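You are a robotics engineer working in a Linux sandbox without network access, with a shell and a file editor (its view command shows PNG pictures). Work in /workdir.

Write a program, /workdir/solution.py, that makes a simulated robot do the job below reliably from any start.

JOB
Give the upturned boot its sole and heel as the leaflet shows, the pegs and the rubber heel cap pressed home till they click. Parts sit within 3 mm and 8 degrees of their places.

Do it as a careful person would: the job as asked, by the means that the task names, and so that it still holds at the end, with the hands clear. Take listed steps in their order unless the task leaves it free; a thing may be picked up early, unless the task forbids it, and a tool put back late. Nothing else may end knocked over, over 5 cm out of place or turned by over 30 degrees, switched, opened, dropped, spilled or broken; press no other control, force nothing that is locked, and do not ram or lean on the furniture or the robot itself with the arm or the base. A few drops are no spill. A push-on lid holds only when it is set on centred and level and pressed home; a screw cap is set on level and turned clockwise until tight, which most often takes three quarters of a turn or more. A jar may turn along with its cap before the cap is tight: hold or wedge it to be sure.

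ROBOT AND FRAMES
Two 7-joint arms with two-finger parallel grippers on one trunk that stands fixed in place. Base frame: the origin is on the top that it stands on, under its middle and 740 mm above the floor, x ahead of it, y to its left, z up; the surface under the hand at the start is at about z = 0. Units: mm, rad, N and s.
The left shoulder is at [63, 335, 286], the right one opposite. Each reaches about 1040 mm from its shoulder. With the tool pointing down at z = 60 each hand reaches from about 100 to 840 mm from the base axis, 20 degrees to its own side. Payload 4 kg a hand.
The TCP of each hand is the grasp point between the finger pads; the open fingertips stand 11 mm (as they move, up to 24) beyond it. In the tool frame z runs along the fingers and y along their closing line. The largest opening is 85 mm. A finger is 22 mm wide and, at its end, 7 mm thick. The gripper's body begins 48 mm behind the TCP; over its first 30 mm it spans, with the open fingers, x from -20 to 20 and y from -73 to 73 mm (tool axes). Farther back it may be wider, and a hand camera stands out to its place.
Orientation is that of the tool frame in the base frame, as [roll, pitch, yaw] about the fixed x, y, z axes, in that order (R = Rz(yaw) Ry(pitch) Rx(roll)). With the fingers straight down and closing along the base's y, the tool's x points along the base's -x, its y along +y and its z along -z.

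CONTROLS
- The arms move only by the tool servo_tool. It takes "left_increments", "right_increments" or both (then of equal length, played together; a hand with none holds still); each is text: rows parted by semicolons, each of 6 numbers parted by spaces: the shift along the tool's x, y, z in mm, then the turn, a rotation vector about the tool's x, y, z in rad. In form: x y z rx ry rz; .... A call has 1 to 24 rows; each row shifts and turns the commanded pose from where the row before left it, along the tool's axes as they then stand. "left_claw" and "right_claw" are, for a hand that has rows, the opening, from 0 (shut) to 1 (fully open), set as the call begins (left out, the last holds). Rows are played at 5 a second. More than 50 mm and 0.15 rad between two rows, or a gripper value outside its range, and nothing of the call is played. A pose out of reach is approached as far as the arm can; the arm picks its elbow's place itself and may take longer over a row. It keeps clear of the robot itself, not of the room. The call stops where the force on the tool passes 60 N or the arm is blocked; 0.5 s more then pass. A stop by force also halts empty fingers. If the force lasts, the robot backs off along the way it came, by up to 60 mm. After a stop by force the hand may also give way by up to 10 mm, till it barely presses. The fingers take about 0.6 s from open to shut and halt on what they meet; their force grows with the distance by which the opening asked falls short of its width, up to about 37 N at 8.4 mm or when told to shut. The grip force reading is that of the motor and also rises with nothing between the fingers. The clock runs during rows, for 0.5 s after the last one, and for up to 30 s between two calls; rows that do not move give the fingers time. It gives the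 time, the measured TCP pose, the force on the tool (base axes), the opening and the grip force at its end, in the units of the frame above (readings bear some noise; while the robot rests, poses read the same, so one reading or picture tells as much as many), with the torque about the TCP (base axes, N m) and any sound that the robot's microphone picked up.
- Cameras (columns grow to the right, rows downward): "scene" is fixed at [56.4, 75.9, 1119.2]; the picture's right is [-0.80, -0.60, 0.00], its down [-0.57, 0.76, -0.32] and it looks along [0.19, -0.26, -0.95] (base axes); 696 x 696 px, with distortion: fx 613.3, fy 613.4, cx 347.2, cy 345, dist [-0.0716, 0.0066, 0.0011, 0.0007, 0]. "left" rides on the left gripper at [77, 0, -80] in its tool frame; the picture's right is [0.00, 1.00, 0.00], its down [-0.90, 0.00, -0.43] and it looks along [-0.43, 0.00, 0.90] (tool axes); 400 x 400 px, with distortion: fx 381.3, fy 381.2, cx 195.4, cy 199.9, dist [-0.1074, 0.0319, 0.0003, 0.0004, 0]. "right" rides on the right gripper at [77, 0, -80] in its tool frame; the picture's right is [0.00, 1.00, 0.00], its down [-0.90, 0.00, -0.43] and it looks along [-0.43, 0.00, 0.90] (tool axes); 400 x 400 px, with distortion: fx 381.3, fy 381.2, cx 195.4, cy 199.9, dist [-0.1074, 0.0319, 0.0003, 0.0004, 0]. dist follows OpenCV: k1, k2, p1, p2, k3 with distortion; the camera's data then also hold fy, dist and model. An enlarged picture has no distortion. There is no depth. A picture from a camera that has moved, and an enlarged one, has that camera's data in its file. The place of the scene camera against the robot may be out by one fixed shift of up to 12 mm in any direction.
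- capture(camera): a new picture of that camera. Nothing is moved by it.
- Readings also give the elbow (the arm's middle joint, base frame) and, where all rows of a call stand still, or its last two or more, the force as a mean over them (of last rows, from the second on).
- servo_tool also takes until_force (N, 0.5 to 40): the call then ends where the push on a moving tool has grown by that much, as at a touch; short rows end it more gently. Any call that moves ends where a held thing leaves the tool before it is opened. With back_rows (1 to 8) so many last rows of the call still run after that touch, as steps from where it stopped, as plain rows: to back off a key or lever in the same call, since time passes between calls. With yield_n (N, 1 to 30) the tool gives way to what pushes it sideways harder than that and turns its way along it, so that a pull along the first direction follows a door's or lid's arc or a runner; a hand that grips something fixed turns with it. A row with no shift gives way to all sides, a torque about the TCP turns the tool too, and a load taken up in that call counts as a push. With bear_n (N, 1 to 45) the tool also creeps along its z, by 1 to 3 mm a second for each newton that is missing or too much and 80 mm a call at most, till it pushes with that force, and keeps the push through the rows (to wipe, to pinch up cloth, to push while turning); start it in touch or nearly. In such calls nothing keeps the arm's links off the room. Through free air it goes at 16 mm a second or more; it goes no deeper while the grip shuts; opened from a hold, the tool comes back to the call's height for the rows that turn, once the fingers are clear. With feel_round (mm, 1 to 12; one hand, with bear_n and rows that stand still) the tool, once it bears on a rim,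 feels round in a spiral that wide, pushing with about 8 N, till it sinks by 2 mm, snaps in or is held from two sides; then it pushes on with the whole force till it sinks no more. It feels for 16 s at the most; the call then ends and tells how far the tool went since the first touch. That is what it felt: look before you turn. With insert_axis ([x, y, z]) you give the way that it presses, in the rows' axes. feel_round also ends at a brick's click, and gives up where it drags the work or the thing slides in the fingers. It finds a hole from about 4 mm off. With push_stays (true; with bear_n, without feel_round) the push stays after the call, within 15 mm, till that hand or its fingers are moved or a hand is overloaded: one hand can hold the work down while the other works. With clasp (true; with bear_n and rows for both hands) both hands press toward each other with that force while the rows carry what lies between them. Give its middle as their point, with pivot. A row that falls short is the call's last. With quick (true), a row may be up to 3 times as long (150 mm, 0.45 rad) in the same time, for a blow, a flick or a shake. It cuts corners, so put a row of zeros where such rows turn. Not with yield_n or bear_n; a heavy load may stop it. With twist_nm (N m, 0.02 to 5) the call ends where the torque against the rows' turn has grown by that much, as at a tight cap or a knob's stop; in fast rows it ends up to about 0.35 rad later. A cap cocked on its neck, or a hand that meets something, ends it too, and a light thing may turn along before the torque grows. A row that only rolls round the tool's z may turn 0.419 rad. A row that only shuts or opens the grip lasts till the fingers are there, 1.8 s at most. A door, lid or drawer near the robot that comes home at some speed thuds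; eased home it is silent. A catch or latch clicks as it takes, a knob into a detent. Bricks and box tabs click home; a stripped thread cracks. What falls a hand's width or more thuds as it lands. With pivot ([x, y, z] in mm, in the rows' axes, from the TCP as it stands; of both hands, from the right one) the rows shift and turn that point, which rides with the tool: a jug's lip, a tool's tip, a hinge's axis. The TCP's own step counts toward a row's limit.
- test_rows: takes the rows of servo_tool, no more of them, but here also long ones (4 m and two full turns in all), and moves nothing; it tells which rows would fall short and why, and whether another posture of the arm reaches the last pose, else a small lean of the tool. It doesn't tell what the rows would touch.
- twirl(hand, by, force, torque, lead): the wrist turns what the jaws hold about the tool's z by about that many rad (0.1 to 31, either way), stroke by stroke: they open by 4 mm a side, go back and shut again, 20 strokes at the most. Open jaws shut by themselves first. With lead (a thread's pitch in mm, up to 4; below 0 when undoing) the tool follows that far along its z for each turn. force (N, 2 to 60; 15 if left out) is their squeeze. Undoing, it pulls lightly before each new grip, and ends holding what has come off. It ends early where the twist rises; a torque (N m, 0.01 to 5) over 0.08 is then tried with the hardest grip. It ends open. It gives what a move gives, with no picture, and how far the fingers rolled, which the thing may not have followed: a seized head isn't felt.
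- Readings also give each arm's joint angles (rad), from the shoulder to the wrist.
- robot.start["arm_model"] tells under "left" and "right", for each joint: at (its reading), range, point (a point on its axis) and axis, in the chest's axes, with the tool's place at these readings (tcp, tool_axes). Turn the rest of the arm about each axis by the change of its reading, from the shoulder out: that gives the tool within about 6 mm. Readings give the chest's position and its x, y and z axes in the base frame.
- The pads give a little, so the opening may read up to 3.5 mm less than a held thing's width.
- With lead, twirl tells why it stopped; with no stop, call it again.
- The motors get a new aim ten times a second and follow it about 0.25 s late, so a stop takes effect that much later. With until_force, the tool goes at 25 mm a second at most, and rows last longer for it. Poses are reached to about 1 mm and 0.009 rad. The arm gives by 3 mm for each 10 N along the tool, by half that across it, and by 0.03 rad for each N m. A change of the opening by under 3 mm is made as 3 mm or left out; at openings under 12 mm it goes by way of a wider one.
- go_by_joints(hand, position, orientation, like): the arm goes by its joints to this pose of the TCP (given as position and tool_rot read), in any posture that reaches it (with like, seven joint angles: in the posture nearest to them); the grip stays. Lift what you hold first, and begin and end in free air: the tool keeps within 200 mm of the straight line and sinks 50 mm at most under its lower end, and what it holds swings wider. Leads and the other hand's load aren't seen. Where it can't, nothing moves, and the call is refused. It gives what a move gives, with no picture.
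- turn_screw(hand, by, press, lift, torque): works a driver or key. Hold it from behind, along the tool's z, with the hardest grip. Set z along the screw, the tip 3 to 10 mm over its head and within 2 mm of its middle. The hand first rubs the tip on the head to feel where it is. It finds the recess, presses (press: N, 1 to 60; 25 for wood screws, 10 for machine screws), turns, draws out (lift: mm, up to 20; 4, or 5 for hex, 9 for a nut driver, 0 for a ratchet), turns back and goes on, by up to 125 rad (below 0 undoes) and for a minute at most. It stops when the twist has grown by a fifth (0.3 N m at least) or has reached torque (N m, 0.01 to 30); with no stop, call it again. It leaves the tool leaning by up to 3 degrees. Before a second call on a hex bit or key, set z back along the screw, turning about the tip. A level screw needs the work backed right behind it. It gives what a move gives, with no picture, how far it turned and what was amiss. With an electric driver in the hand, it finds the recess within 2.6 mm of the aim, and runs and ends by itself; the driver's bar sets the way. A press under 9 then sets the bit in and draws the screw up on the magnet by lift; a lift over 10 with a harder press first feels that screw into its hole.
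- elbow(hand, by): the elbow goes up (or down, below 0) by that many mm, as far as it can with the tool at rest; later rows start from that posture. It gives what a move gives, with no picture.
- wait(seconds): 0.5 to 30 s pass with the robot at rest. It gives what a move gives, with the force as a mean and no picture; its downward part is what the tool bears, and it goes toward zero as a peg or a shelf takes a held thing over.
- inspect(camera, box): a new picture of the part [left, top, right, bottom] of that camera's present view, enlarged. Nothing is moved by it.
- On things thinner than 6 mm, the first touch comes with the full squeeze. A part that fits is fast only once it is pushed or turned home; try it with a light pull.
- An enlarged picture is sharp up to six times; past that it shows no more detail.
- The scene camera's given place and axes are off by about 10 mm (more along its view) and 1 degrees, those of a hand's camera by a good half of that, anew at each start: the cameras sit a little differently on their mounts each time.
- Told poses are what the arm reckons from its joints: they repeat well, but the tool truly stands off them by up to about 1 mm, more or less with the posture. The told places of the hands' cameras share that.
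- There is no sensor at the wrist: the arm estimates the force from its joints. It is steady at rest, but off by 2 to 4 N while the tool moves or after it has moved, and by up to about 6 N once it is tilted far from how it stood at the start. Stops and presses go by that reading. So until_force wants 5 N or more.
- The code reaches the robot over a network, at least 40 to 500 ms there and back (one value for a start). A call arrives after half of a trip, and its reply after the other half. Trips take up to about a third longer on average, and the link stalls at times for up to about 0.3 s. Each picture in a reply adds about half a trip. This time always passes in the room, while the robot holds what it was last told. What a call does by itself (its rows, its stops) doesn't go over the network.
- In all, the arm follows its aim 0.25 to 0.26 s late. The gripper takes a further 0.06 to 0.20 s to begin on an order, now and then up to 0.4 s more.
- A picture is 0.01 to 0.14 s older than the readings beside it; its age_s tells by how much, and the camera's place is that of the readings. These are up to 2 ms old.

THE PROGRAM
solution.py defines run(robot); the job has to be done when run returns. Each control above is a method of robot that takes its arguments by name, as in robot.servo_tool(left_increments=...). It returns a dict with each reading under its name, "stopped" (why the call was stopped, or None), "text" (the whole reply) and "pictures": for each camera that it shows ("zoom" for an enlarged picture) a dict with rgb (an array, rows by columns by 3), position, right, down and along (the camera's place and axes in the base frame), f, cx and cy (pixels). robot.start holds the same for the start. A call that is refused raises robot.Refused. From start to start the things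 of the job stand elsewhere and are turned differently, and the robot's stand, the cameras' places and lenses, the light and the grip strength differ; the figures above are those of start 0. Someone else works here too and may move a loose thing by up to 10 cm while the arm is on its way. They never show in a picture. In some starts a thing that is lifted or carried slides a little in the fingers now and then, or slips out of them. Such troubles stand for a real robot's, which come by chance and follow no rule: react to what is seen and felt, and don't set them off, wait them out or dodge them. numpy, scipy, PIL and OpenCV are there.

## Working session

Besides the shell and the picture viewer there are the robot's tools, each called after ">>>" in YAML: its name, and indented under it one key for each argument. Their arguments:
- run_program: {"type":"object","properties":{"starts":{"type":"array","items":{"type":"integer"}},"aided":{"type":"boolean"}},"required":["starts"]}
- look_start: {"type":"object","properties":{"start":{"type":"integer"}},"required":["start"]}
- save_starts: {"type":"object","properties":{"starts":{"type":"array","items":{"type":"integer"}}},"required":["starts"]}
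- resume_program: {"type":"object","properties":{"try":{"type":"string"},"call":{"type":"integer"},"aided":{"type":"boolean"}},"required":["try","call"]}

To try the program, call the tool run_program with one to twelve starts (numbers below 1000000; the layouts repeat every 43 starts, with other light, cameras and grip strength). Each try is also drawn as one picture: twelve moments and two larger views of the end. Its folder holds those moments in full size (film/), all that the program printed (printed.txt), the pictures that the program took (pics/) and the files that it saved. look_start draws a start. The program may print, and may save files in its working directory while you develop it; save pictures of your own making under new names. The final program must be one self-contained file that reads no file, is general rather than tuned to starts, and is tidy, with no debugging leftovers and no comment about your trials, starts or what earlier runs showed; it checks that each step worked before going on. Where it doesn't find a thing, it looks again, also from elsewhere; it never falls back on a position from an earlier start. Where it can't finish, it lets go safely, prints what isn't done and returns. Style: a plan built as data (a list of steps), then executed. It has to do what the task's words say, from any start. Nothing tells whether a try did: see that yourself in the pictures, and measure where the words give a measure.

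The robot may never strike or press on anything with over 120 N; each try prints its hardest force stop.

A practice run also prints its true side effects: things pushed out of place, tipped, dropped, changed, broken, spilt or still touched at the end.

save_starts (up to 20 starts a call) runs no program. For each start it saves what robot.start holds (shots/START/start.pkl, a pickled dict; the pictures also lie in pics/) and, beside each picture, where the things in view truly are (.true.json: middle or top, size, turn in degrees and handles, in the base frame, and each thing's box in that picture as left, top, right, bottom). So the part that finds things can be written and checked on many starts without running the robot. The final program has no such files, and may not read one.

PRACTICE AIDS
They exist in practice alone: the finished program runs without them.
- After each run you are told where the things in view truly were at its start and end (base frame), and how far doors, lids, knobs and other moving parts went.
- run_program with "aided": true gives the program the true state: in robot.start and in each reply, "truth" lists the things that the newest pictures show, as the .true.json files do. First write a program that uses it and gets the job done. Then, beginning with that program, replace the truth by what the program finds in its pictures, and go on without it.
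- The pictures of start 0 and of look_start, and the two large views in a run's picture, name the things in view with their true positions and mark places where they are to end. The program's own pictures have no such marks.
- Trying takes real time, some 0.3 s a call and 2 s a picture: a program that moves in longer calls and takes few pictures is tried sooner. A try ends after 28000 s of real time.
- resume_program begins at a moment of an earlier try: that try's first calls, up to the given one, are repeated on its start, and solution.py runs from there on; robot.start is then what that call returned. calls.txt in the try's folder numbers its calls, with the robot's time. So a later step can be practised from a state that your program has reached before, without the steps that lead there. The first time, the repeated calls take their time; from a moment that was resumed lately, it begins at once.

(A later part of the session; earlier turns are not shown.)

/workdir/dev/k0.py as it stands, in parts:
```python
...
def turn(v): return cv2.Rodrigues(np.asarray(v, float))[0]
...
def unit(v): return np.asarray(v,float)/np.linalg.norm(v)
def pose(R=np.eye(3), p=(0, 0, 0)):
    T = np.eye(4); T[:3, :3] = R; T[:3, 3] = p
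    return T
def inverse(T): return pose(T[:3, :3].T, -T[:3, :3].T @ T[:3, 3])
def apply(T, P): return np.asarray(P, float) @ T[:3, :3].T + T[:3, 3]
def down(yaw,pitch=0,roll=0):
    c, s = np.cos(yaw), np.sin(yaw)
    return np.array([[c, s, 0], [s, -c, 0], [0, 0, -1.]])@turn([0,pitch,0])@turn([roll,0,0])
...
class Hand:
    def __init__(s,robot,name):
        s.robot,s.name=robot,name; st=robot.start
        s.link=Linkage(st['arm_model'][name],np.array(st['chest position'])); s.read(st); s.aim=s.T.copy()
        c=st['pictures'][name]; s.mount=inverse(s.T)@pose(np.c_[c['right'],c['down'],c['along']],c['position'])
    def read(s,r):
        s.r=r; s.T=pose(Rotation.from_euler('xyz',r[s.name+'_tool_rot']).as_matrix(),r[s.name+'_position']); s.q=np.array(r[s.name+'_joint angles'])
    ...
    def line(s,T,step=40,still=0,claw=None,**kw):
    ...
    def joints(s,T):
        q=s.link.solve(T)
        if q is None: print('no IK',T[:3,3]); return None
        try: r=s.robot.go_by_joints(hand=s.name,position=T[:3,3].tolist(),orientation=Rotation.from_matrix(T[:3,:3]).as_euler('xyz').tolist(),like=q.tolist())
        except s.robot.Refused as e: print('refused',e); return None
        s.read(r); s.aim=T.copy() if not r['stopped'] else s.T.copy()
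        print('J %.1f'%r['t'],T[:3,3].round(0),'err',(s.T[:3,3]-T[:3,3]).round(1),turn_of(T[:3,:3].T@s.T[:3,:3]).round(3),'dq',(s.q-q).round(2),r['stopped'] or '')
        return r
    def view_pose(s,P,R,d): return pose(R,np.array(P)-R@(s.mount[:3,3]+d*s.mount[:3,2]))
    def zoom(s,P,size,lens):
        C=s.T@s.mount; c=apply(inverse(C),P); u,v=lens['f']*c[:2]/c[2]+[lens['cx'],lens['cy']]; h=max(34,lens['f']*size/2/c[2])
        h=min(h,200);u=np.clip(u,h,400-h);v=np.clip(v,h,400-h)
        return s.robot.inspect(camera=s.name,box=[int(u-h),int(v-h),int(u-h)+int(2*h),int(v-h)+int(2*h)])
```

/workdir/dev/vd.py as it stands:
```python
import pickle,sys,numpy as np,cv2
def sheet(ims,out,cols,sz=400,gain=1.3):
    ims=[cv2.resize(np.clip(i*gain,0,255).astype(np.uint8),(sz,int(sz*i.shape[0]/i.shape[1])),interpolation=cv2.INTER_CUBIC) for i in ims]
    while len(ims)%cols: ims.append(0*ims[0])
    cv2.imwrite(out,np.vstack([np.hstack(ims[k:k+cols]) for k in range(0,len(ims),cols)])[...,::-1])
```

View /workdir/pics/a.png

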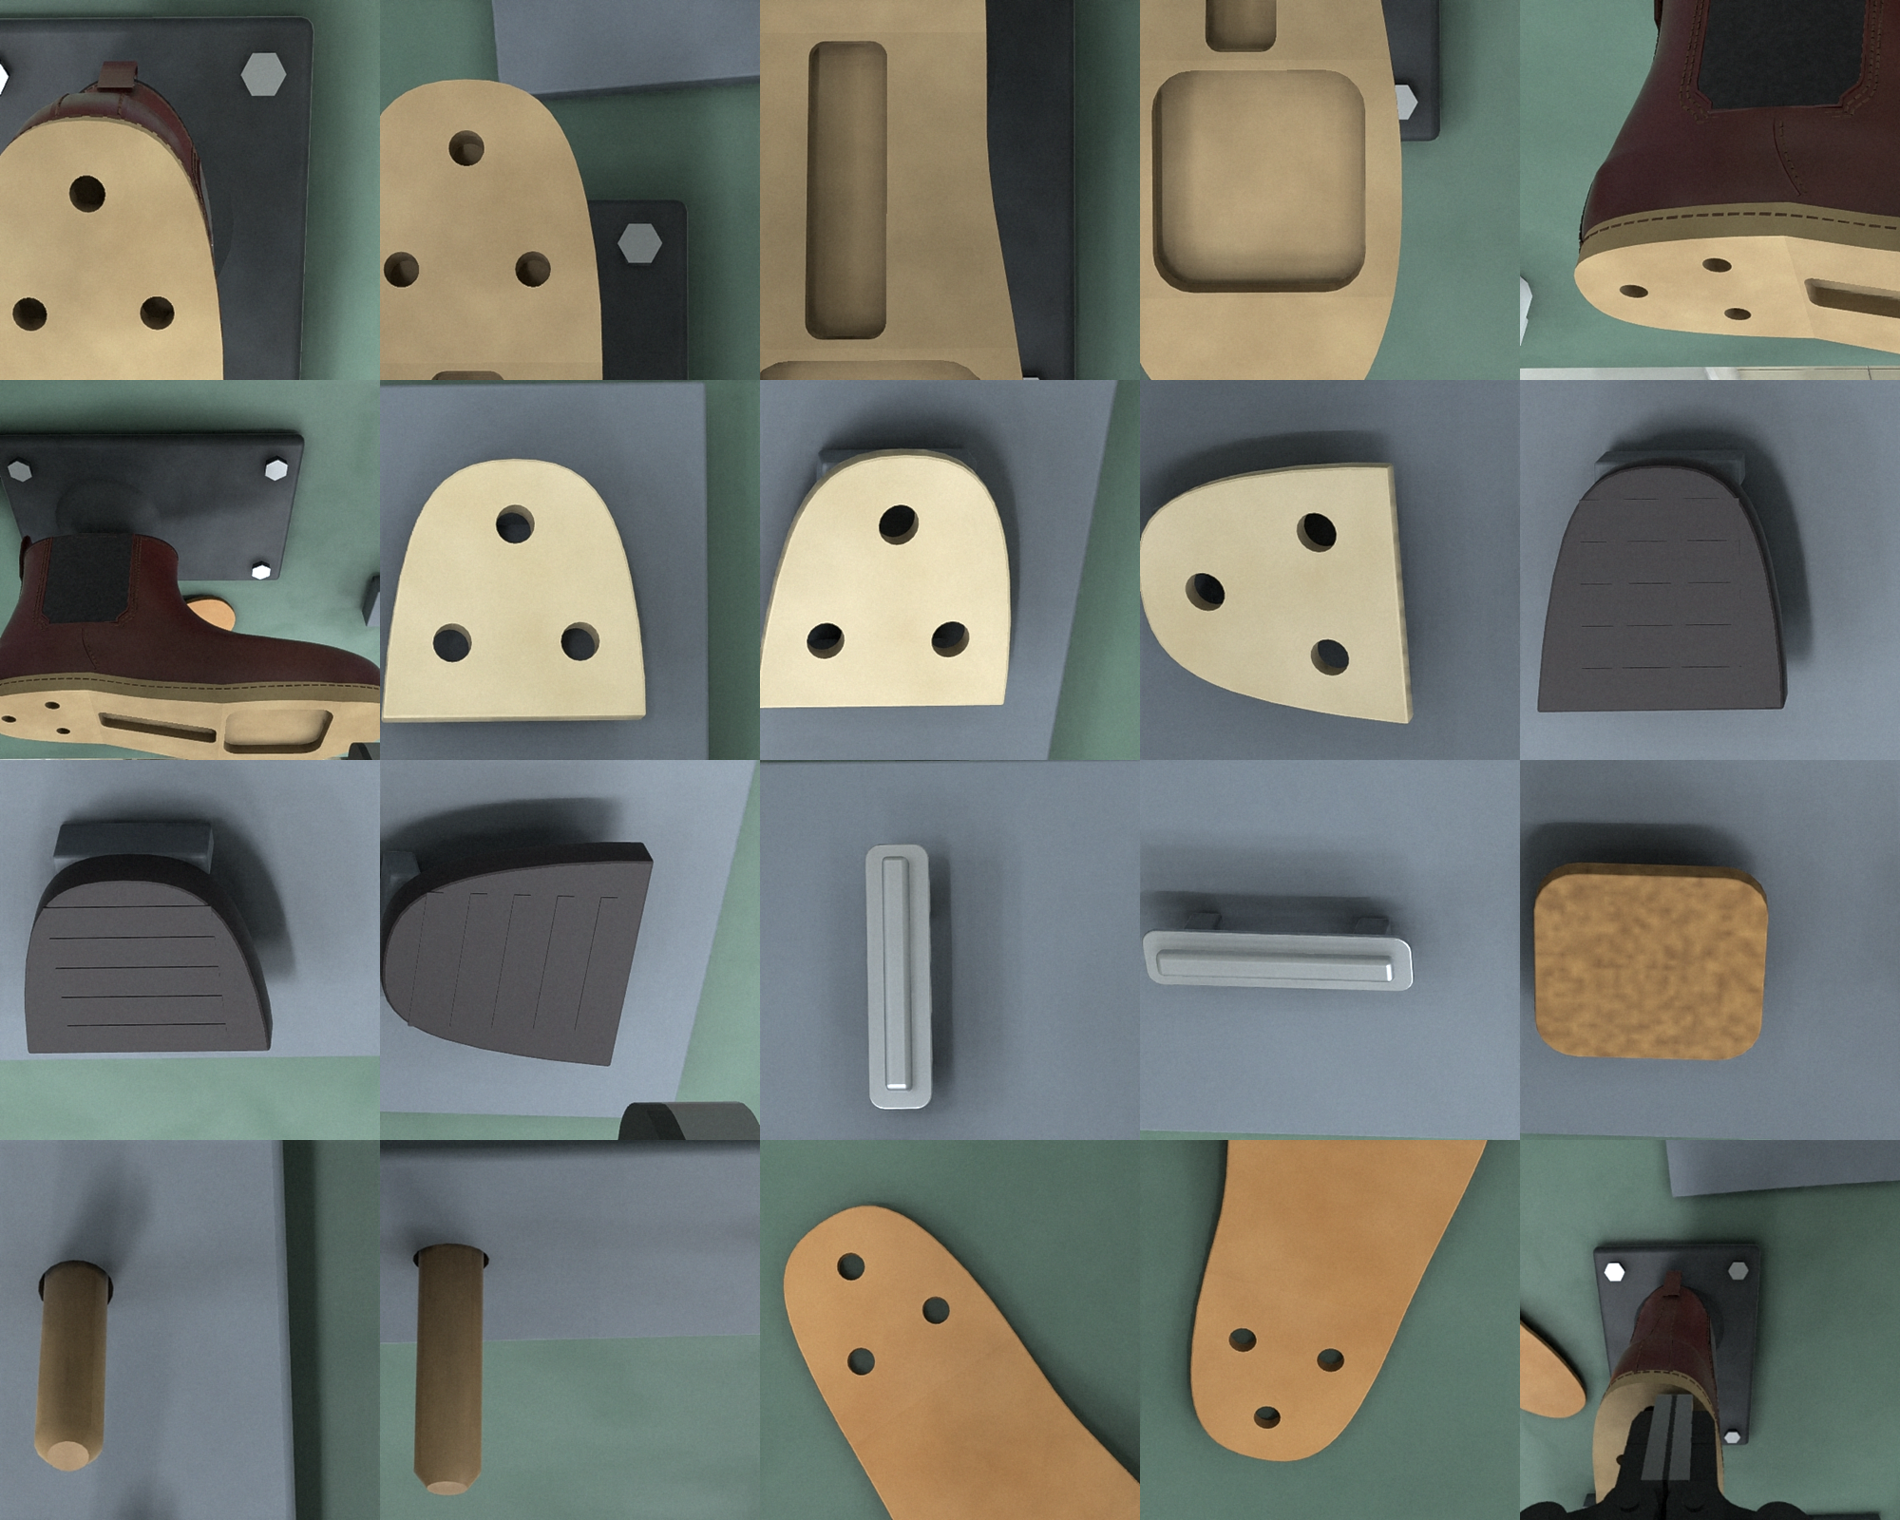

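```bash
cd /workdir
cat > dev/v0.py <<'E'
import numpy as np, cv2, pickle
from scipy.ndimage import gaussian_filter1d
from k0 import *
def nudge(v): return pose(turn(v[3:]),v[:3])
class Pic:
    def __init__(s,d):
        s.rgb=d['rgb'].astype(np.float32); s.d=d
        R=Rotation.from_matrix(np.c_[d['right'],d['down'],d['along']]).as_matrix()
        s.told=pose(R,d['position']); s.f=np.array([d['f'],d.get('fy',d['f'])]); s.c=np.array([d['cx'],d['cy']]); s.dist=np.array(d.get('dist',np.zeros(5)))
        s.fix=np.eye(4)
    @property
    def cam(s): return s.told@s.fix
    def proj(s,P,cam=None):
        c=apply(inverse(s.cam if cam is None else cam),P); x,y=c[...,0]/c[...,2],c[...,1]/c[...,2]
        k1,k2,p1,p2,_=s.dist; r=x*x+y*y; g=1+k1*r+k2*r*r
        return np.stack([x*g+2*p1*x*y+p2*(r+2*x*x),y*g+p1*(r+2*y*y)+2*p2*x*y],-1)*s.f+s.c
    def ray(s,uv):
        K=np.array([[s.f[0],0,s.c[0]],[0,s.f[1],s.c[1]],[0,0,1]])
        xy=cv2.undistortPoints(np.asarray(uv,float).reshape(-1,1,2),K,s.dist).reshape(-1,2)
        return np.c_[xy,np.ones(len(xy))]@s.cam[:3,:3].T
    def onplane(s,uv,z):
        r=s.ray(uv); o=s.cam[:3,3]; return o+r*((z-o[2])/r[:,2])[:,None]
def edges(pic,P,Tn,N,w,reach,span=0.6):
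    "P points, Tn tangents, N outward; signal w falls outward"
    uv=pic.proj(P); t=pic.proj(P+0.1*Tn)-uv; scale=pic.f[0]/np.linalg.norm(P-pic.cam[:3,3],axis=1).mean()
    tl=np.linalg.norm(t,axis=1,keepdims=True); t=t/tl; n=np.c_[t[:,1],-t[:,0]]
    n*=np.sign(np.sum(n*(pic.proj(P+0.1*N)-uv),1))[:,None]
    r=max(3,reach*scale); s=np.arange(-np.ceil(r)-3,np.ceil(r)+3.1,0.5); a=np.linspace(-1,1,5)*max(1,span*scale)
    g=uv[:,None,None]+s[None,:,None,None]*n[:,None,None]+a[None,None,:,None]*t[:,None,None]
    h,wd=pic.rgb.shape[:2]; ok=((g>=0)&(g<=wd-1)).all((1,2,3))
    sig=pic.rgb@np.float32(w)
    pr=cv2.remap(sig,g.reshape(len(P),-1,2).astype(np.float32),None,cv2.INTER_CUBIC).reshape(len(P),len(s),5).mean(2)
    d=-gaussian_filter1d(pr,2.0,axis=1,order=1,mode='nearest')*2
    sc=d*np.exp(-0.5*(s/r)**2); sc[:,:5]=-1; sc[:,-5:]=-1
    k=sc.argmax(1); i=np.arange(len(P))
    for _ in range(2): k=k+(d[i,k+1]>d[i,k])-0-(1*((d[i,k-1]>d[i,k])&(d[i,k+1]<=d[i,k])))
    l,m,rr=d[i,k-1],d[i,k],d[i,k+1]; off=np.clip(0.5*(l-rr)/np.minimum(l-2*m+rr,-1e-6),-1,1)
    return uv+(s[k]+0.5*off)[:,None]*n,n,m*ok,scale
def circle(c,r,n=24,hole=True):
    a=np.arange(n)*2*np.pi/n; N=np.c_[np.cos(a),np.sin(a),0*a]
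    return np.array(c)+r*N,np.c_[-N[:,1],N[:,0],0*a],-N if hole else N
E
cat > dev/fit1.py <<'E'
import sys; sys.path.insert(0,'dev')
from v0 import *
from scipy.optimize import least_squares
D=pickle.load(open('runs/008_start17/data.pkl','rb'))
pics=[Pic(d) for d in D['boot']]
obs=[]
for k in range(0,48,4):
    for j in (0,1):
        p=pics[k+j]; R=cv2.GaussianBlur(p.rgb[...,0],(0,0),1)
        n,lab,st,ce=cv2.connectedComponentsWithStats((R<0.55*np.percentile(R,90)).astype(np.uint8))
        W=p.onplane(ce,142.5); sc=p.f[0]/230
        c=[i for i in range(n) if 15<st[i,4]/sc**2<50 and np.hypot(W[i,0]-326,W[i,1]-115)<30]
        if len(c)!=3: print(k,j,len(c)); continue
        c.sort(key=lambda i:-W[i,1]); c=[c[0]]+sorted(c[1:],key=lambda i:W[i,0])
        uv=[]
        for i in c:
            C=W[i].copy(); r=3.2
            for it in range(3):
                P,T,N=circle(C,r); e,nn,m,s=edges(p,P,T,N,[1,0,0],1.0,0.3)
                Q=p.onplane(e,142.5)[:,:2]; x=np.linalg.lstsq(np.c_[2*Q,np.ones(len(Q))],(Q**2).sum(1),rcond=None)[0]; C[:2]=x[:2]; r=np.sqrt(x[2]+x[0]**2+x[1]**2)
            uv.append(p.proj(C))
        obs.append((p,np.array(uv),j)); print(k,j,round(r,2),W[c][:,:2].round(1).ravel())
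def res(x,o):
    F=nudge(x[:6]); P=x[6:].reshape(3,3)
    return np.concatenate([((p.proj(P,p.told@F)-uv)/p.f[0]*220).ravel() for p,uv,j in o])
for J in (0,1):
    o=[a for a in obs if a[2]==J]
    r=least_squares(res,np.r_[np.zeros(6),[326,128,142,315,106,142,337,106,142]],args=(o,))
    print(r.x[:3].round(2),r.x[3:6].round(4),r.x[6:].reshape(3,3).round(2),r.fun.std()); print(r.fun.reshape(-1,3,2).mean(1).round(2).T)
np.save('dev/fix17.npy',nudge(r.x[:6])); np.save('dev/holes17.npy',r.x[6:].reshape(3,3))
E
python3 dev/fit1.py
```

```text
0 0 2
0 1 1
4 0 2
4 1 2
8 0 2
8 1 2
12 0 3.12 [320.3 118.  308.2  95.2 333.   95.5]
12 1 3.31 [320.4 118.  308.2  95.4 333.   95.5]
16 0 2
16 1 2
20 0 2
20 1 2
24 0 2
24 1 2
28 0 2
28 1 2
32 0 3.19 [311.6 139.8 299.5 117.  324.  117.3]
32 1 3.31 [311.4 139.6 299.3 116.9 323.9 117. ]
36 0 3.11 [320.1 140.8 307.8 117.9 332.6 118.2]
36 1 3.33 [319.8 140.8 307.5 117.8 332.4 118.1]
40 0 3.13 [326.1 136.1 313.8 113.2 338.6 113.6]
40 1 3.32 [325.8 136.1 313.5 113.2 338.3 113.5]
44 0 4
44 1 4
[  4.48  -0.64 112.53] [ 0.011   0.012  -0.0037] [[319.69  93.21 134.64]
 [313.46  81.42 134.77]
 [326.17  81.59 134.79]] 0.05562215637192512
[[-0.01 -0.01 -0.05  0.07]
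 [ 0.03  0.   -0.   -0.02]]
[  4.13  -0.7  127.89] [0.0091 0.0097 0.0076] [[320.63  88.39 133.7 ]
 [315.08  78.18 133.79]
 [326.17  78.21 133.77]] 0.043275221711344826
[[-0.01 -0.02 -0.03  0.05]
 [ 0.02  0.   -0.02 -0.01]]
```

```bash
cd /workdir; sed -i 's/np.hypot(W\[i,0\]-326,W\[i,1\]-115)<30/np.hypot(W[i,0]-320,W[i,1]-113)<36 and R[lab==i].mean()>0 and max(st[i,2:4])<9*sc/' dev/fit1.py; python3 dev/fit1.py
```

```text
0 0 3.19 [304.6 124.6 292.4 101.8 317.2 102. ]
0 1 2
4 0 3.2 [304.8 124.5 292.7 101.9 317.3 101.9]
4 1 3.3 [305.1 124.4 292.9 101.7 317.6 101.9]
8 0 3.17 [311.5 117.7 299.3  94.8 324.3  95. ]
8 1 3.33 [311.8 117.8 300.4  96.1 324.5  95. ]
12 0 3.12 [320.3 118.  308.2  95.2 333.   95.5]
12 1 3.31 [320.4 118.  308.2  95.4 333.   95.5]
16 0 3.18 [311.4 117.9 299.1  95.  323.8  95.2]
16 1 3.31 [311.6 117.9 299.4  95.1 324.1  95.3]
20 0 3.11 [305.7 133.9 293.7 111.4 318.  111.7]
20 1 3.26 [305.6 133.6 293.6 111.2 318.  111.4]
24 0 3.13 [303.9 133.8 291.7 110.9 316.6 111.1]
24 1 3.32 [304.  133.6 291.7 110.7 316.7 110.8]
28 0 3.11 [310.5 140.9 298.2 117.9 323.1 118.1]
28 1 3.33 [310.2 140.8 298.  117.8 322.9 117.9]
32 0 3.19 [311.6 139.8 299.5 117.  324.  117.3]
32 1 3.31 [311.4 139.6 299.3 116.9 323.9 117. ]
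36 0 3.11 [320.1 140.8 307.8 117.9 332.6 118.2]
36 1 3.33 [319.8 140.8 307.5 117.8 332.4 118.1]
40 0 3.13 [326.1 136.1 313.8 113.2 338.6 113.6]
40 1 3.32 [325.8 136.1 313.5 113.2 338.3 113.5]
44 0 4
44 1 3.3 [320.5 138.9 308.4 116.2 333.  116.4]
[ 12.85  -6.46 -77.2 ] [-0.0042  0.0065  0.006 ] [[313.5  152.57 149.36]
 [297.21 122.63 149.34]
 [329.87 122.67 149.33]] 0.10135309006450365
[[ 0.1  -0.19  0.13 -0.11 -0.03 -0.06  0.07  0.1  -0.17 -0.04  0.2 ]
 [ 0.09  0.04 -0.09  0.08  0.02  0.04 -0.09 -0.08 -0.08  0.06 -0.  ]]
[ 12.    -7.28 -88.09] [-0.0057  0.0095  0.005 ] [[312.97 155.81 150.45]
 [296.3  125.1  150.03]
 [329.94 124.92 150.43]] 0.18802810109102555
[[-0.05 -0.16 -0.05  0.03  0.07  0.16  0.17 -0.14 -0.06  0.17 -0.15]
 [-0.   -0.1   0.02  0.06 -0.02  0.01 -0.15 -0.15 -0.04 -0.11  0.46]]
```

```bash
cd /workdir; cat dev/k0.py > solution.py; cat >> solution.py <<'E'
def run(robot):
    L=Hand(robot,'left'); R=Hand(robot,'right')
    lens=robot.start['pictures']['right']; data={}
    def keep(tag,r):
        for k,p in r['pictures'].items(): data.setdefault(tag,[]).append(dict(p,kind=k,T=R.T.copy(),width=R.r['right_width']))
    def look(tag,P,ang,d,zooms):
        if R.joints(R.view_pose(P,down(*np.radians(ang)),d)):
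            R.read(robot.wait(seconds=0.5)); keep(tag,robot.capture(camera='right'))
            for Z,s in zooms: keep(tag,R.zoom(Z,s,lens))
    L.joints(pose(down(0.5),[380,420,400]))
    R.joints(pose(down(np.pi/2),[330,-200,400]))
    H=np.array([314,114,142.])
    for off,d in [([0,0,0],170),([0,-60,0],330),([90,0,0],300),([-90,0,0],300),([0,80,0],300),([0,0,0],440)]:
        look('boot',H+off,(90,25,0),d,[(H+[-10,0,0],75)])
    # fingers over plain table
    R.joints(pose(down(np.pi/2),[480,-480,300]))
    R.joints(pose(down(np.pi),[560,-470,150]))
    for c in (0.7,0.55,0.3,0.1,0):
        R.line(R.aim,claw=c,still=4); keep('fingers',robot.capture(camera='right'))
        keep('fingers',robot.inspect(camera='right',box=[120,220,300,400]))
    R.line(R.aim,claw=1,still=3)
    R.joints(pose(down(np.pi/2),[400,-400,350]))
    R.joints(pose(down(np.pi/2),[300,-100,380]))
    for ang,d in [((0,0,0),380),((30,-25,0),380),((-10,-25,0),450)]:
        look('mast',[20,0,80],ang,d,[])
    R.joints(pose(down(0),[400,-250,380]))
    L.joints(pose(down(0.5),[330,400,400]))
    R.joints(pose(down(0),[400,-450,380]))
    pickle.dump(data,open('data.pkl','wb'))
    R=L; lens=robot.start['pictures']['left']
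    def keep(tag,r):
        for k,p in r['pictures'].items(): data.setdefault(tag,[]).append(dict(p,kind=k,T=R.T.copy(),width=R.r['left_width']))
    def look(tag,P,ang,d,zooms):
        if R.joints(R.view_pose(P,down(*np.radians(ang)),d)):
            R.read(robot.wait(seconds=0.5)); keep(tag,robot.capture(camera='left'))
            for Z,s in zooms: keep(tag,R.zoom(Z,s,lens))
    M=np.array([292,308,14.]); e=np.array([np.cos(0.91),np.sin(0.91),0])
    for ang in [(50,0,0),(0,0,0),(-60,0,0),(-120,0,0),(-130,20,0)]:
        look('outsole',M,ang,330,[(M-55*e,100),(M+50*e,110)])
    for ang in [(-130,20,0),(-90,0,0),(0,0,0)]:
        look('rack',[411,305,10],ang,400,[([411,305,10],280)])
    B=np.array([314,50,145.])
    for ang,d in [((0,0,0),250),((0,25,0),330),((-45,0,0),250),((-90,0,0),220),((-90,25,0),250),((-170,0,0),260),((45,10,0),300)]:
        look('lboot',B,ang,d,[(H,75)])
    pickle.dump(data,open('data.pkl','wb'))
E
```

```text
(no output)
```

>>> run_program:
  starts: [17]

```text
start 17: the program ran to its end; ended at 189 s after 123 calls; force stops 0; side effects: none; picture: runs/009_start17/film.png
truly, at the start (base frame, mm): leather midsole middle [174.0, 90.0, 5.0], turned -56.0 degrees; rubber outsole middle [292.0, 308.0, 12.0], turned 52.0 degrees; brown heel lift middle [465.0, -338.0, 19.0], turned -93.0 degrees; cream heel lift middle [473.0, -169.0, 19.0], turned -93.0 degrees; red heel lift middle [469.0, -254.0, 19.0], turned -93.0 degrees; steel shank middle [373.0, -165.0, 19.0], turned -93.0 degrees; cork filler middle [369.0, -250.0, 19.0], turned -93.0 degrees; beech peg middle [240.0, -117.0, 21.0], turned -87.0 degrees; beech peg middle [242.0, -157.0, 21.0], turned -87.0 degrees; beech peg middle [244.0,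 -197.0, 21.0], turned -87.0 degrees; rubber heel cap middle [365.0, -335.0, 21.0], turned -93.0 degrees; leaflet middle [641.0, 67.0, 133.0], turned -90.0 degrees; spindle middle [396.0, -806.0, 24.0], turned -90.0 degrees
truly, at the end (base frame, mm): leather midsole middle [174.0, 90.0, 5.0], turned -56.0 degrees; rubber outsole middle [292.0, 308.0, 12.0], turned 52.0 degrees; brown heel lift middle [465.0, -338.0, 19.0], turned -93.0 degrees; cream heel lift middle [473.0, -169.0, 19.0], turned -93.0 degrees; red heel lift middle [469.0, -254.0, 19.0], turned -93.0 degrees; steel shank middle [373.0, -165.0, 19.0], turned -93.0 degrees; cork filler middle [369.0, -250.0, 19.0], turned -93.0 degrees; beech peg middle [240.0, -117.0, 21.0], turned -87.0 degrees; beech peg middle [242.0, -157.0, 21.0], turned -87.0 degrees; beech peg middle [244.0, -197.0, 21.0], turned -87.0 degrees; rubber heel cap middle [365.0, -335.0, 21.0], turned -93.0 degrees; leaflet middle [641.0, 67.0, 133.0], turned -90.0 degrees; peg block middle [242.0, -157.0, 8.0], turned -87.0 degrees; heel board middle [414.0, -252.0, 9.0], turned -93.0 degrees; sole board middle [411.0, 305.0, 14.0], turned -85.0 degrees
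] [0.002 0.002 0.004] dq [-0.06  0.   -0.06 -0.   -0.    0.   -0.01] 
J 97.0 [106.  -0. 343.] err [-0.2  0.1 -0.4] [-0.004  0.004 -0.002] dq [-0.14  0.01 -0.16 -0.01  0.01  0.   -0.01] 
J 101.5 [184.  94. 282.] err [ 0.4 -0.4 -0. ] [-0.003  0.002  0.001] dq [-0.    0.   -0.01 -0.    0.   -0.   -0.01] 
J 104.7 [260. -43. 327.] err [0.3 0.1 0.5] [0.003 0.003 0.   ] dq [-0. -0. -0.  0.  0. -0. -0.] 
J 108.4 [ 400. -250.  380.] err [ 0.2 -0.3 -0.3] [ 0.002 -0.003  0.005] dq [ 0.04  0.    0.05 -0.   -0.01  0.    0.  ] 
J 109.5 [330. 400. 400.] err [-0.2  0.   0.6] [0.001 0.002 0.001] dq [ 0.07 -0.    0.06  0.    0.    0.   -0.01] 
J 111.9 [ 400. -450.  380.] err [-0.3 -0.8  0. ] [ 0.    -0.002  0.005] dq [ 0.05  0.    0.06 -0.   -0.01  0.    0.01] 
J 114.3 [334. 357. 233.] err [-0.   0.3 -0.5] [ 0.001 -0.002 -0.   ] dq [-0.03  0.   -0.03 -0.   -0.    0.    0.  ] 
J 118.7 [356. 308. 233.] err [ 0.4 -0.2 -0.5] [-0.    -0.002 -0.   ] dq [-0.13  0.01 -0.14 -0.01  0.01  0.   -0.02] 
J 123.4 [324. 252. 233.] err [-0.1 -0.5  0.1] [-0.001  0.002 -0.   ] dq [-0.27  0.01 -0.27 -0.01  0.01 -0.   -0.01] 
J 128.6 [260. 252. 233.] err [ 0.1 -0.3  0.1] [-0.    -0.002 -0.001] dq [-0.02  0.   -0.02 -0.   -0.    0.   -0.  ] 
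J 133.3 [301. 319. 242.] err [ 0.3  0.2 -0.4] [ 0.003 -0.    -0.003] dq [ 0.06 -0.    0.07  0.   -0.01 -0.    0.01] 
J 136.8 [416. 311. 307.] err [-0.1  0.2  0.2] [ 0.002 -0.    -0.002] dq [-0.02 -0.   -0.02  0.    0.   -0.   -0.01] 
J 142.4 [411. 210. 292.] err [-0.5  0.2 -0.1] [-0.002  0.004  0.   ] dq [-0.05  0.   -0.06 -0.    0.01  0.   -0.01] 
J 148.3 [506. 305. 292.] err [ 0.3  0.3 -0.9] [-0.004 -0.002  0.002] dq [ 0.    0.    0.01 -0.   -0.01 -0.    0.01] 
J 152.6 [344.  50. 291.] err [-0.  -0.3  0.2] [-0.002  0.     0.   ] dq [-0.03 -0.   -0.03 -0.    0.01 -0.   -0.01] 
J 156.4 [280.  50. 370.] err [0.3 0.3 0.2] [-0.001 -0.002 -0.002] dq [-0.2   0.   -0.19 -0.01 -0.01 -0.    0.01] 
J 162.4 [335.  29. 291.] err [0.4 0.3 0.5] [0.    0.    0.001] dq [-0.05  0.   -0.06 -0.    0.02  0.   -0.01] 
J 166.7 [314.  33. 264.] err [ 0.2  0.3 -0.2] [ 0.002 -0.004  0.   ] dq [-0.03  0.   -0.04 -0.    0.01  0.   -0.01] 
J 170.8 [314.  85. 290.] err [-0.1  0.1  0.2] [-0.003  0.004  0.003] dq [ 0.06 -0.    0.06  0.   -0.    0.    0.01] 
J 174.9 [280.  44. 300.] err [ 0.3 -0.1 -0.2] [-0.003  0.002 -0.002] dq [-0.07  0.   -0.08 -0.    0.01  0.   -0.02] 
J 188.0 [327.  62. 343.] err [-0.1 -0.4  0.4] [ 0.003 -0.002  0.005] dq [-0.    0.   -0.   -0.   -0.    0.    0.01]
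```

```bash
cd /workdir; python3 - <<'E'
import sys; sys.path.insert(0,'dev')
from vd import *
d=pickle.load(open('runs/009_start17/data.pkl','rb')); print({k:len(v) for k,v in d.items()})
ims=[d['fingers'][i]['rgb'] for i in (0,5,7,9)]+[x['rgb'] for x in d['mast']]+[d['outsole'][i]['rgb'] for i in (0,1,2,10,12)]+[d['rack'][i]['rgb'] for i in (1,3,5)]
sheet(ims,'pics/a.png',5,380)
E
```

```text
{'boot': 12, 'fingers': 10, 'mast': 3, 'outsole': 15, 'rack': 6, 'lboot': 14}
```

View /workdir/pics/a.png

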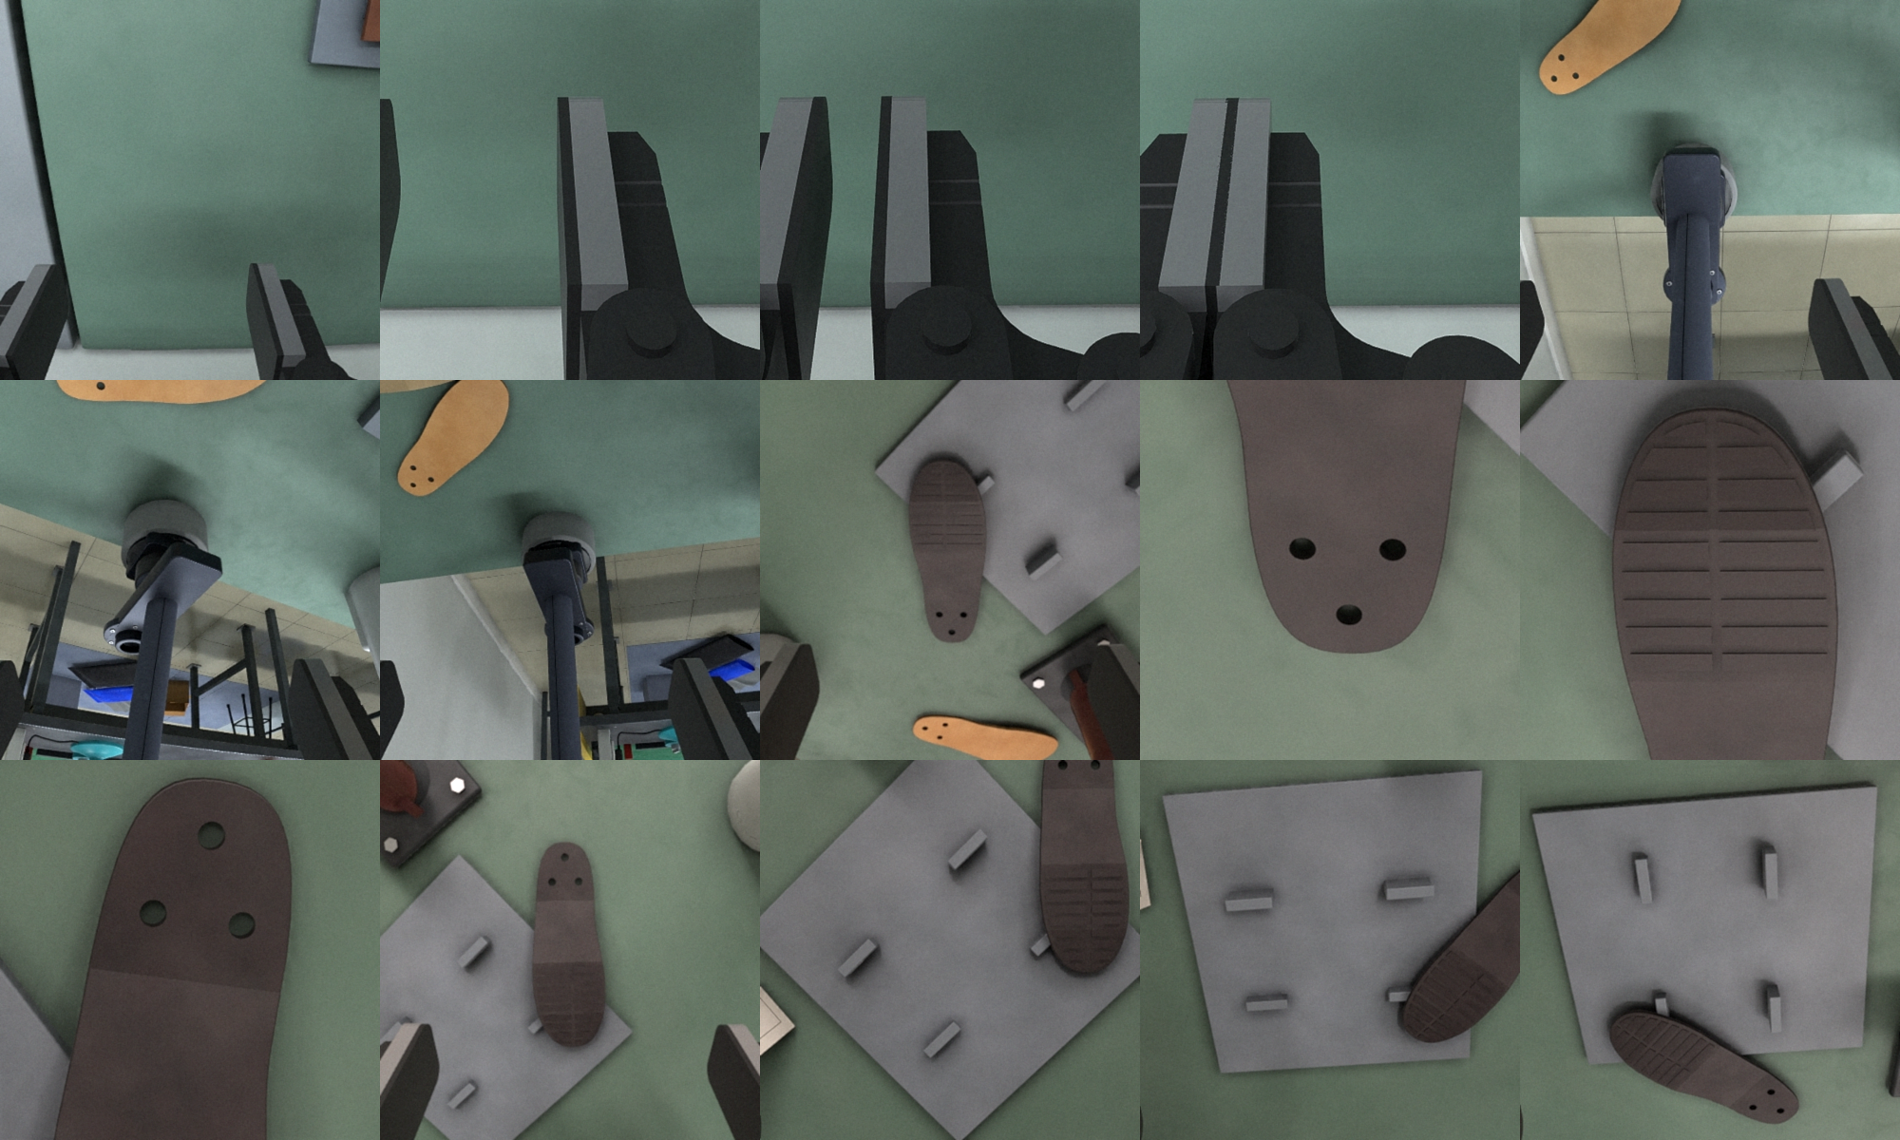

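```bash
cd /workdir; cat > dev/fit1.py <<'E'
import sys; sys.path.insert(0,'dev')
from v0 import *
from scipy.optimize import least_squares
D=pickle.load(open('runs/008_start17/data.pkl','rb')); E=pickle.load(open('runs/009_start17/data.pkl','rb'))
for name,pics in (('right',[Pic(d) for i,d in enumerate(D['boot']) if i%4<2]+[Pic(d) for d in E['boot']]),('left',[Pic(d) for d in E['lboot']])):
  obs=[]
  for p in pics:
        R=cv2.GaussianBlur(p.rgb[...,0],(0,0),0.7)
        sc=p.f[0]/np.linalg.norm(p.cam[:3,3]-[314,114,142]); 
        top=cv2.dilate(R,np.ones((int(sc*9)|1,)*2)); top=cv2.erode(top,np.ones((int(sc*9)|1,)*2))
        n,lab,st,ce=cv2.connectedComponentsWithStats((R<0.62*top).astype(np.uint8))
        W=p.onplane(ce,142.5)
        c=[i for i in range(n) if 15<st[i,4]/sc**2<50 and np.hypot(W[i,0]-316,W[i,1]-114)<36 and max(st[i,2:4])<9*sc and top[lab==i].mean()>80]
        if len(c)!=3: continue
        c.sort(key=lambda i:-W[i,1]); c=[c[0]]+sorted(c[1:],key=lambda i:W[i,0])
        uv=[];bad=0
        for i in c:
            C=W[i].copy(); r=3.2
            for it in range(3):
                P,T,N=circle(C,r); e,nn,m,s=edges(p,P,T,N*-1,[-1,0,0],1.0,0.3)
                Q=p.onplane(e,142.5)[:,:2]; x=np.linalg.lstsq(np.c_[2*Q,np.ones(len(Q))],(Q**2).sum(1),rcond=None)[0]; C[:2]=x[:2]; r=np.sqrt(x[2]+x[0]**2+x[1]**2)
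            bad=max(bad,np.std(np.linalg.norm(Q-C[:2],axis=1)))
            uv.append(p.proj(C))
        if bad<0.12: obs.append((p,np.array(uv),sc,r))
  print(len(obs),[round(o[3],2) for o in obs])
  def res(x):
    F=nudge(x[:6]); P=x[6:].reshape(3,3)
    return np.concatenate([((p.proj(P,p.told@F)-uv)/sc).ravel() for p,uv,sc,_ in obs])
  r=least_squares(res,np.r_[np.zeros(6),[316,128,142,305,106,142,327,106,142]])
  print(name,r.x[:3].round(2),r.x[3:6].round(4),r.x[6:].reshape(3,3).round(2),r.fun.std()); print(r.fun.reshape(-1,3,2).mean(1).round(2).T)
  P=r.x[6:].reshape(3,3); print(np.linalg.norm(P[1]-P[2]),np.linalg.norm(P[0]-P[1:].mean(0)))
  print(np.sqrt(np.diag(np.linalg.inv(r.jac.T@r.jac)))[:9].round(4)*0.15)
  np.save(f'dev/fix17{name}.npy',nudge(r.x[:6])); np.save(f'dev/holes17{name}.npy',P)
E
python3 dev/fit1.py
```

```text
30 [np.float64(3.19), np.float64(3.32), np.float64(3.2), np.float64(3.3), np.float64(3.17), np.float64(3.12), np.float64(3.31), np.float64(3.18), np.float64(3.11), np.float64(3.26), np.float64(3.13), np.float64(3.11), np.float64(3.33), np.float64(3.31), np.float64(3.11), np.float64(3.33), np.float64(3.13), np.float64(3.32), np.float64(3.3), np.float64(3.19), np.float64(3.31), np.float64(3.27), np.float64(2.96), np.float64(3.27), np.float64(2.94), np.float64(3.26), np.float64(2.97), np.float64(3.25), np.float64(2.77), np.float64(3.25)]
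right [ 9.64 -5.    5.42] [-0.0048  0.0051  0.007 ] [[316.5  126.86 142.79]
 [304.49 104.84 142.77]
 [328.51 104.86 142.77]] 0.18427815745383216
[[ 0.15 -0.02 -0.25 -0.42  0.11  0.14 -0.05  0.24 -0.   -0.17  0.31  0.24
   0.09 -0.17  0.13 -0.11  0.35  0.1  -0.3  -0.11 -0.23 -0.22  0.25  0.03
   0.17 -0.15  0.2  -0.11  0.12 -0.31]
 [ 0.28  0.13 -0.02 -0.15 -0.03  0.28  0.08  0.1  -0.04 -0.22 -0.11 -0.04
  -0.27 -0.09  0.04 -0.2  -0.02 -0.2   0.33 -0.05 -0.07 -0.01  0.17 -0.09
   0.18 -0.1   0.27 -0.08  0.15 -0.22]]
24.019340044672088 22.00791047804903
[0.0612   0.069675 0.107535 0.00027  0.00024  0.00033  0.03384  0.039825
 0.095385]
13 [np.float64(2.98), np.float64(2.7), np.float64(3.24), np.float64(2.91), np.float64(3.24), np.float64(2.99), np.float64(3.24), np.float64(3.06), np.float64(3.25), np.float64(2.94), np.float64(3.23), np.float64(2.86), np.float64(3.24)]
left [-2.15  0.65  6.45] [-0.0065 -0.0001 -0.0075] [[315.49 125.34 142.27]
 [303.5  103.33 142.4 ]
 [327.48 103.35 142.34]] 0.13860456755806994
[[ 0.07  0.05 -0.09  0.11 -0.15 -0.02 -0.26  0.22  0.05  0.19 -0.08  0.08
  -0.15]
 [ 0.01  0.1  -0.16  0.05 -0.21  0.18 -0.13  0.14 -0.14  0.12 -0.11  0.2
  -0.05]]
23.977061749775565 21.998048920955377
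[3.41325e-01 3.89625e-01 1.58760e+00 1.30500e-03 1.27500e-03 4.54500e-03
 3.61530e-01 4.60080e-01 1.90500e-01]
```

```bash
cd /workdir; sed -i "s/s.c=np.array(\[d\['cx'\],d\['cy'\]\])/s.c=np.array([d['cx'],d['cy']])-0.5/" dev/v0.py; sed -i 's/print(len(obs),.*/print(len(obs))/' dev/fit1.py; python3 dev/fit1.py
```

```text
30
right [ 9.57 -5.07  5.42] [-0.0043  0.0047  0.007 ] [[316.52 126.85 142.83]
 [304.51 104.84 142.81]
 [328.53 104.86 142.8 ]] 0.14638917719897981
[[ 0.08  0.09 -0.34 -0.31  0.01  0.03  0.05  0.16 -0.08 -0.06  0.22  0.12
   0.19 -0.07 -0.02 -0.02  0.2   0.19 -0.23 -0.15 -0.14 -0.07  0.08  0.19
   0.03  0.02  0.05  0.04 -0.16 -0.11]
 [ 0.21  0.23 -0.12 -0.04 -0.12  0.21  0.2   0.03 -0.15 -0.14 -0.2  -0.16
  -0.17 -0.01 -0.08 -0.08 -0.13 -0.07  0.42 -0.11 -0.    0.14  0.01  0.06
  -0.    0.03  0.11  0.08 -0.13 -0.02]]
24.017633183176994 22.006875853801844
[0.06117  0.069645 0.107535 0.00027  0.00024  0.00033  0.03384  0.03981
 0.095355]
13
left [-2.17  0.35  5.25] [-0.0067 -0.001  -0.0058] [[315.63 125.67 142.27]
 [303.54 103.58 142.37]
 [327.63 103.56 142.31]] 0.08253673840814578
[[-0.01 -0.13  0.09  0.    0.02 -0.14 -0.14  0.11  0.19  0.04  0.04 -0.06
   0.  ]
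 [-0.05 -0.08 -0.   -0.06 -0.05  0.04 -0.02  0.02 -0.01 -0.    0.03  0.07
   0.11]]
24.095900691121198 22.096451290815633
[3.43875e-01 3.93555e-01 1.60164e+00 1.30500e-03 1.29000e-03 4.54500e-03
 3.63075e-01 4.63800e-01 1.91355e-01]
```

```bash
cd /workdir
cat > dev/fit2.py <<'E'
import sys; sys.path.insert(0,'dev')
from v0 import *
from vd import sheet
from scipy.optimize import least_squares
from scipy.interpolate import CubicSpline
np.set_printoptions(linewidth=200,suppress=True)
D=pickle.load(open('runs/008_start17/data.pkl','rb')); E=pickle.load(open('runs/009_start17/data.pkl','rb'))
FR=np.load('dev/fix17right.npy'); FL=np.load('dev/fix17left.npy'); H=np.load('dev/holes17right.npy')
def load(ds,F):
    out=[Pic(d) for d in ds]
    for p in out: p.fix=F
    return out
ex=unit(H[1:].mean(0)-H[0]); B=pose(turn([0,0,np.arctan2(ex[1],ex[0])]),H[0])
def prof(x,k): return np.interp(x,[-50,k[0],k[1],k[2],k[2]+100],[0,0,k[3],k[3],k[3]-100*k[4]])
def ortho(p,T,zf,xr,yr,s=0.2):
    X,Y=np.meshgrid(np.arange(*xr,s),np.arange(yr[1],yr[0],-s)); uv=p.proj(apply(T,np.stack([X,Y,zf(X)],-1))).astype(np.float32)
    im=cv2.remap(p.rgb,uv[...,0],uv[...,1],cv2.INTER_CUBIC)
    return im
if __name__=='__main__':
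    pics=load(D['boot'],FR); k=[37,95,145,10,0.15]; ims=[]
    for a in (4,32,0,28):
        im=0*ortho(pics[a],B,lambda x:prof(x,k),(-20,180),(-40,40))
        for j in (0,3,2,1):
            o=ortho(pics[a+j],B,lambda x:prof(x,k),(-20,180),(-40,40)); m=cv2.erode((o.sum(2)>0).astype(np.uint8),np.ones((7,7)))>0; im[m]=o[m]
        im[::50,::5]=200; im[::5,::50]=200
        ims.append(im)
    sheet(ims,'pics/a.png',2,1000)
E
python3 dev/fit2.py
```

```text
(no output)
```

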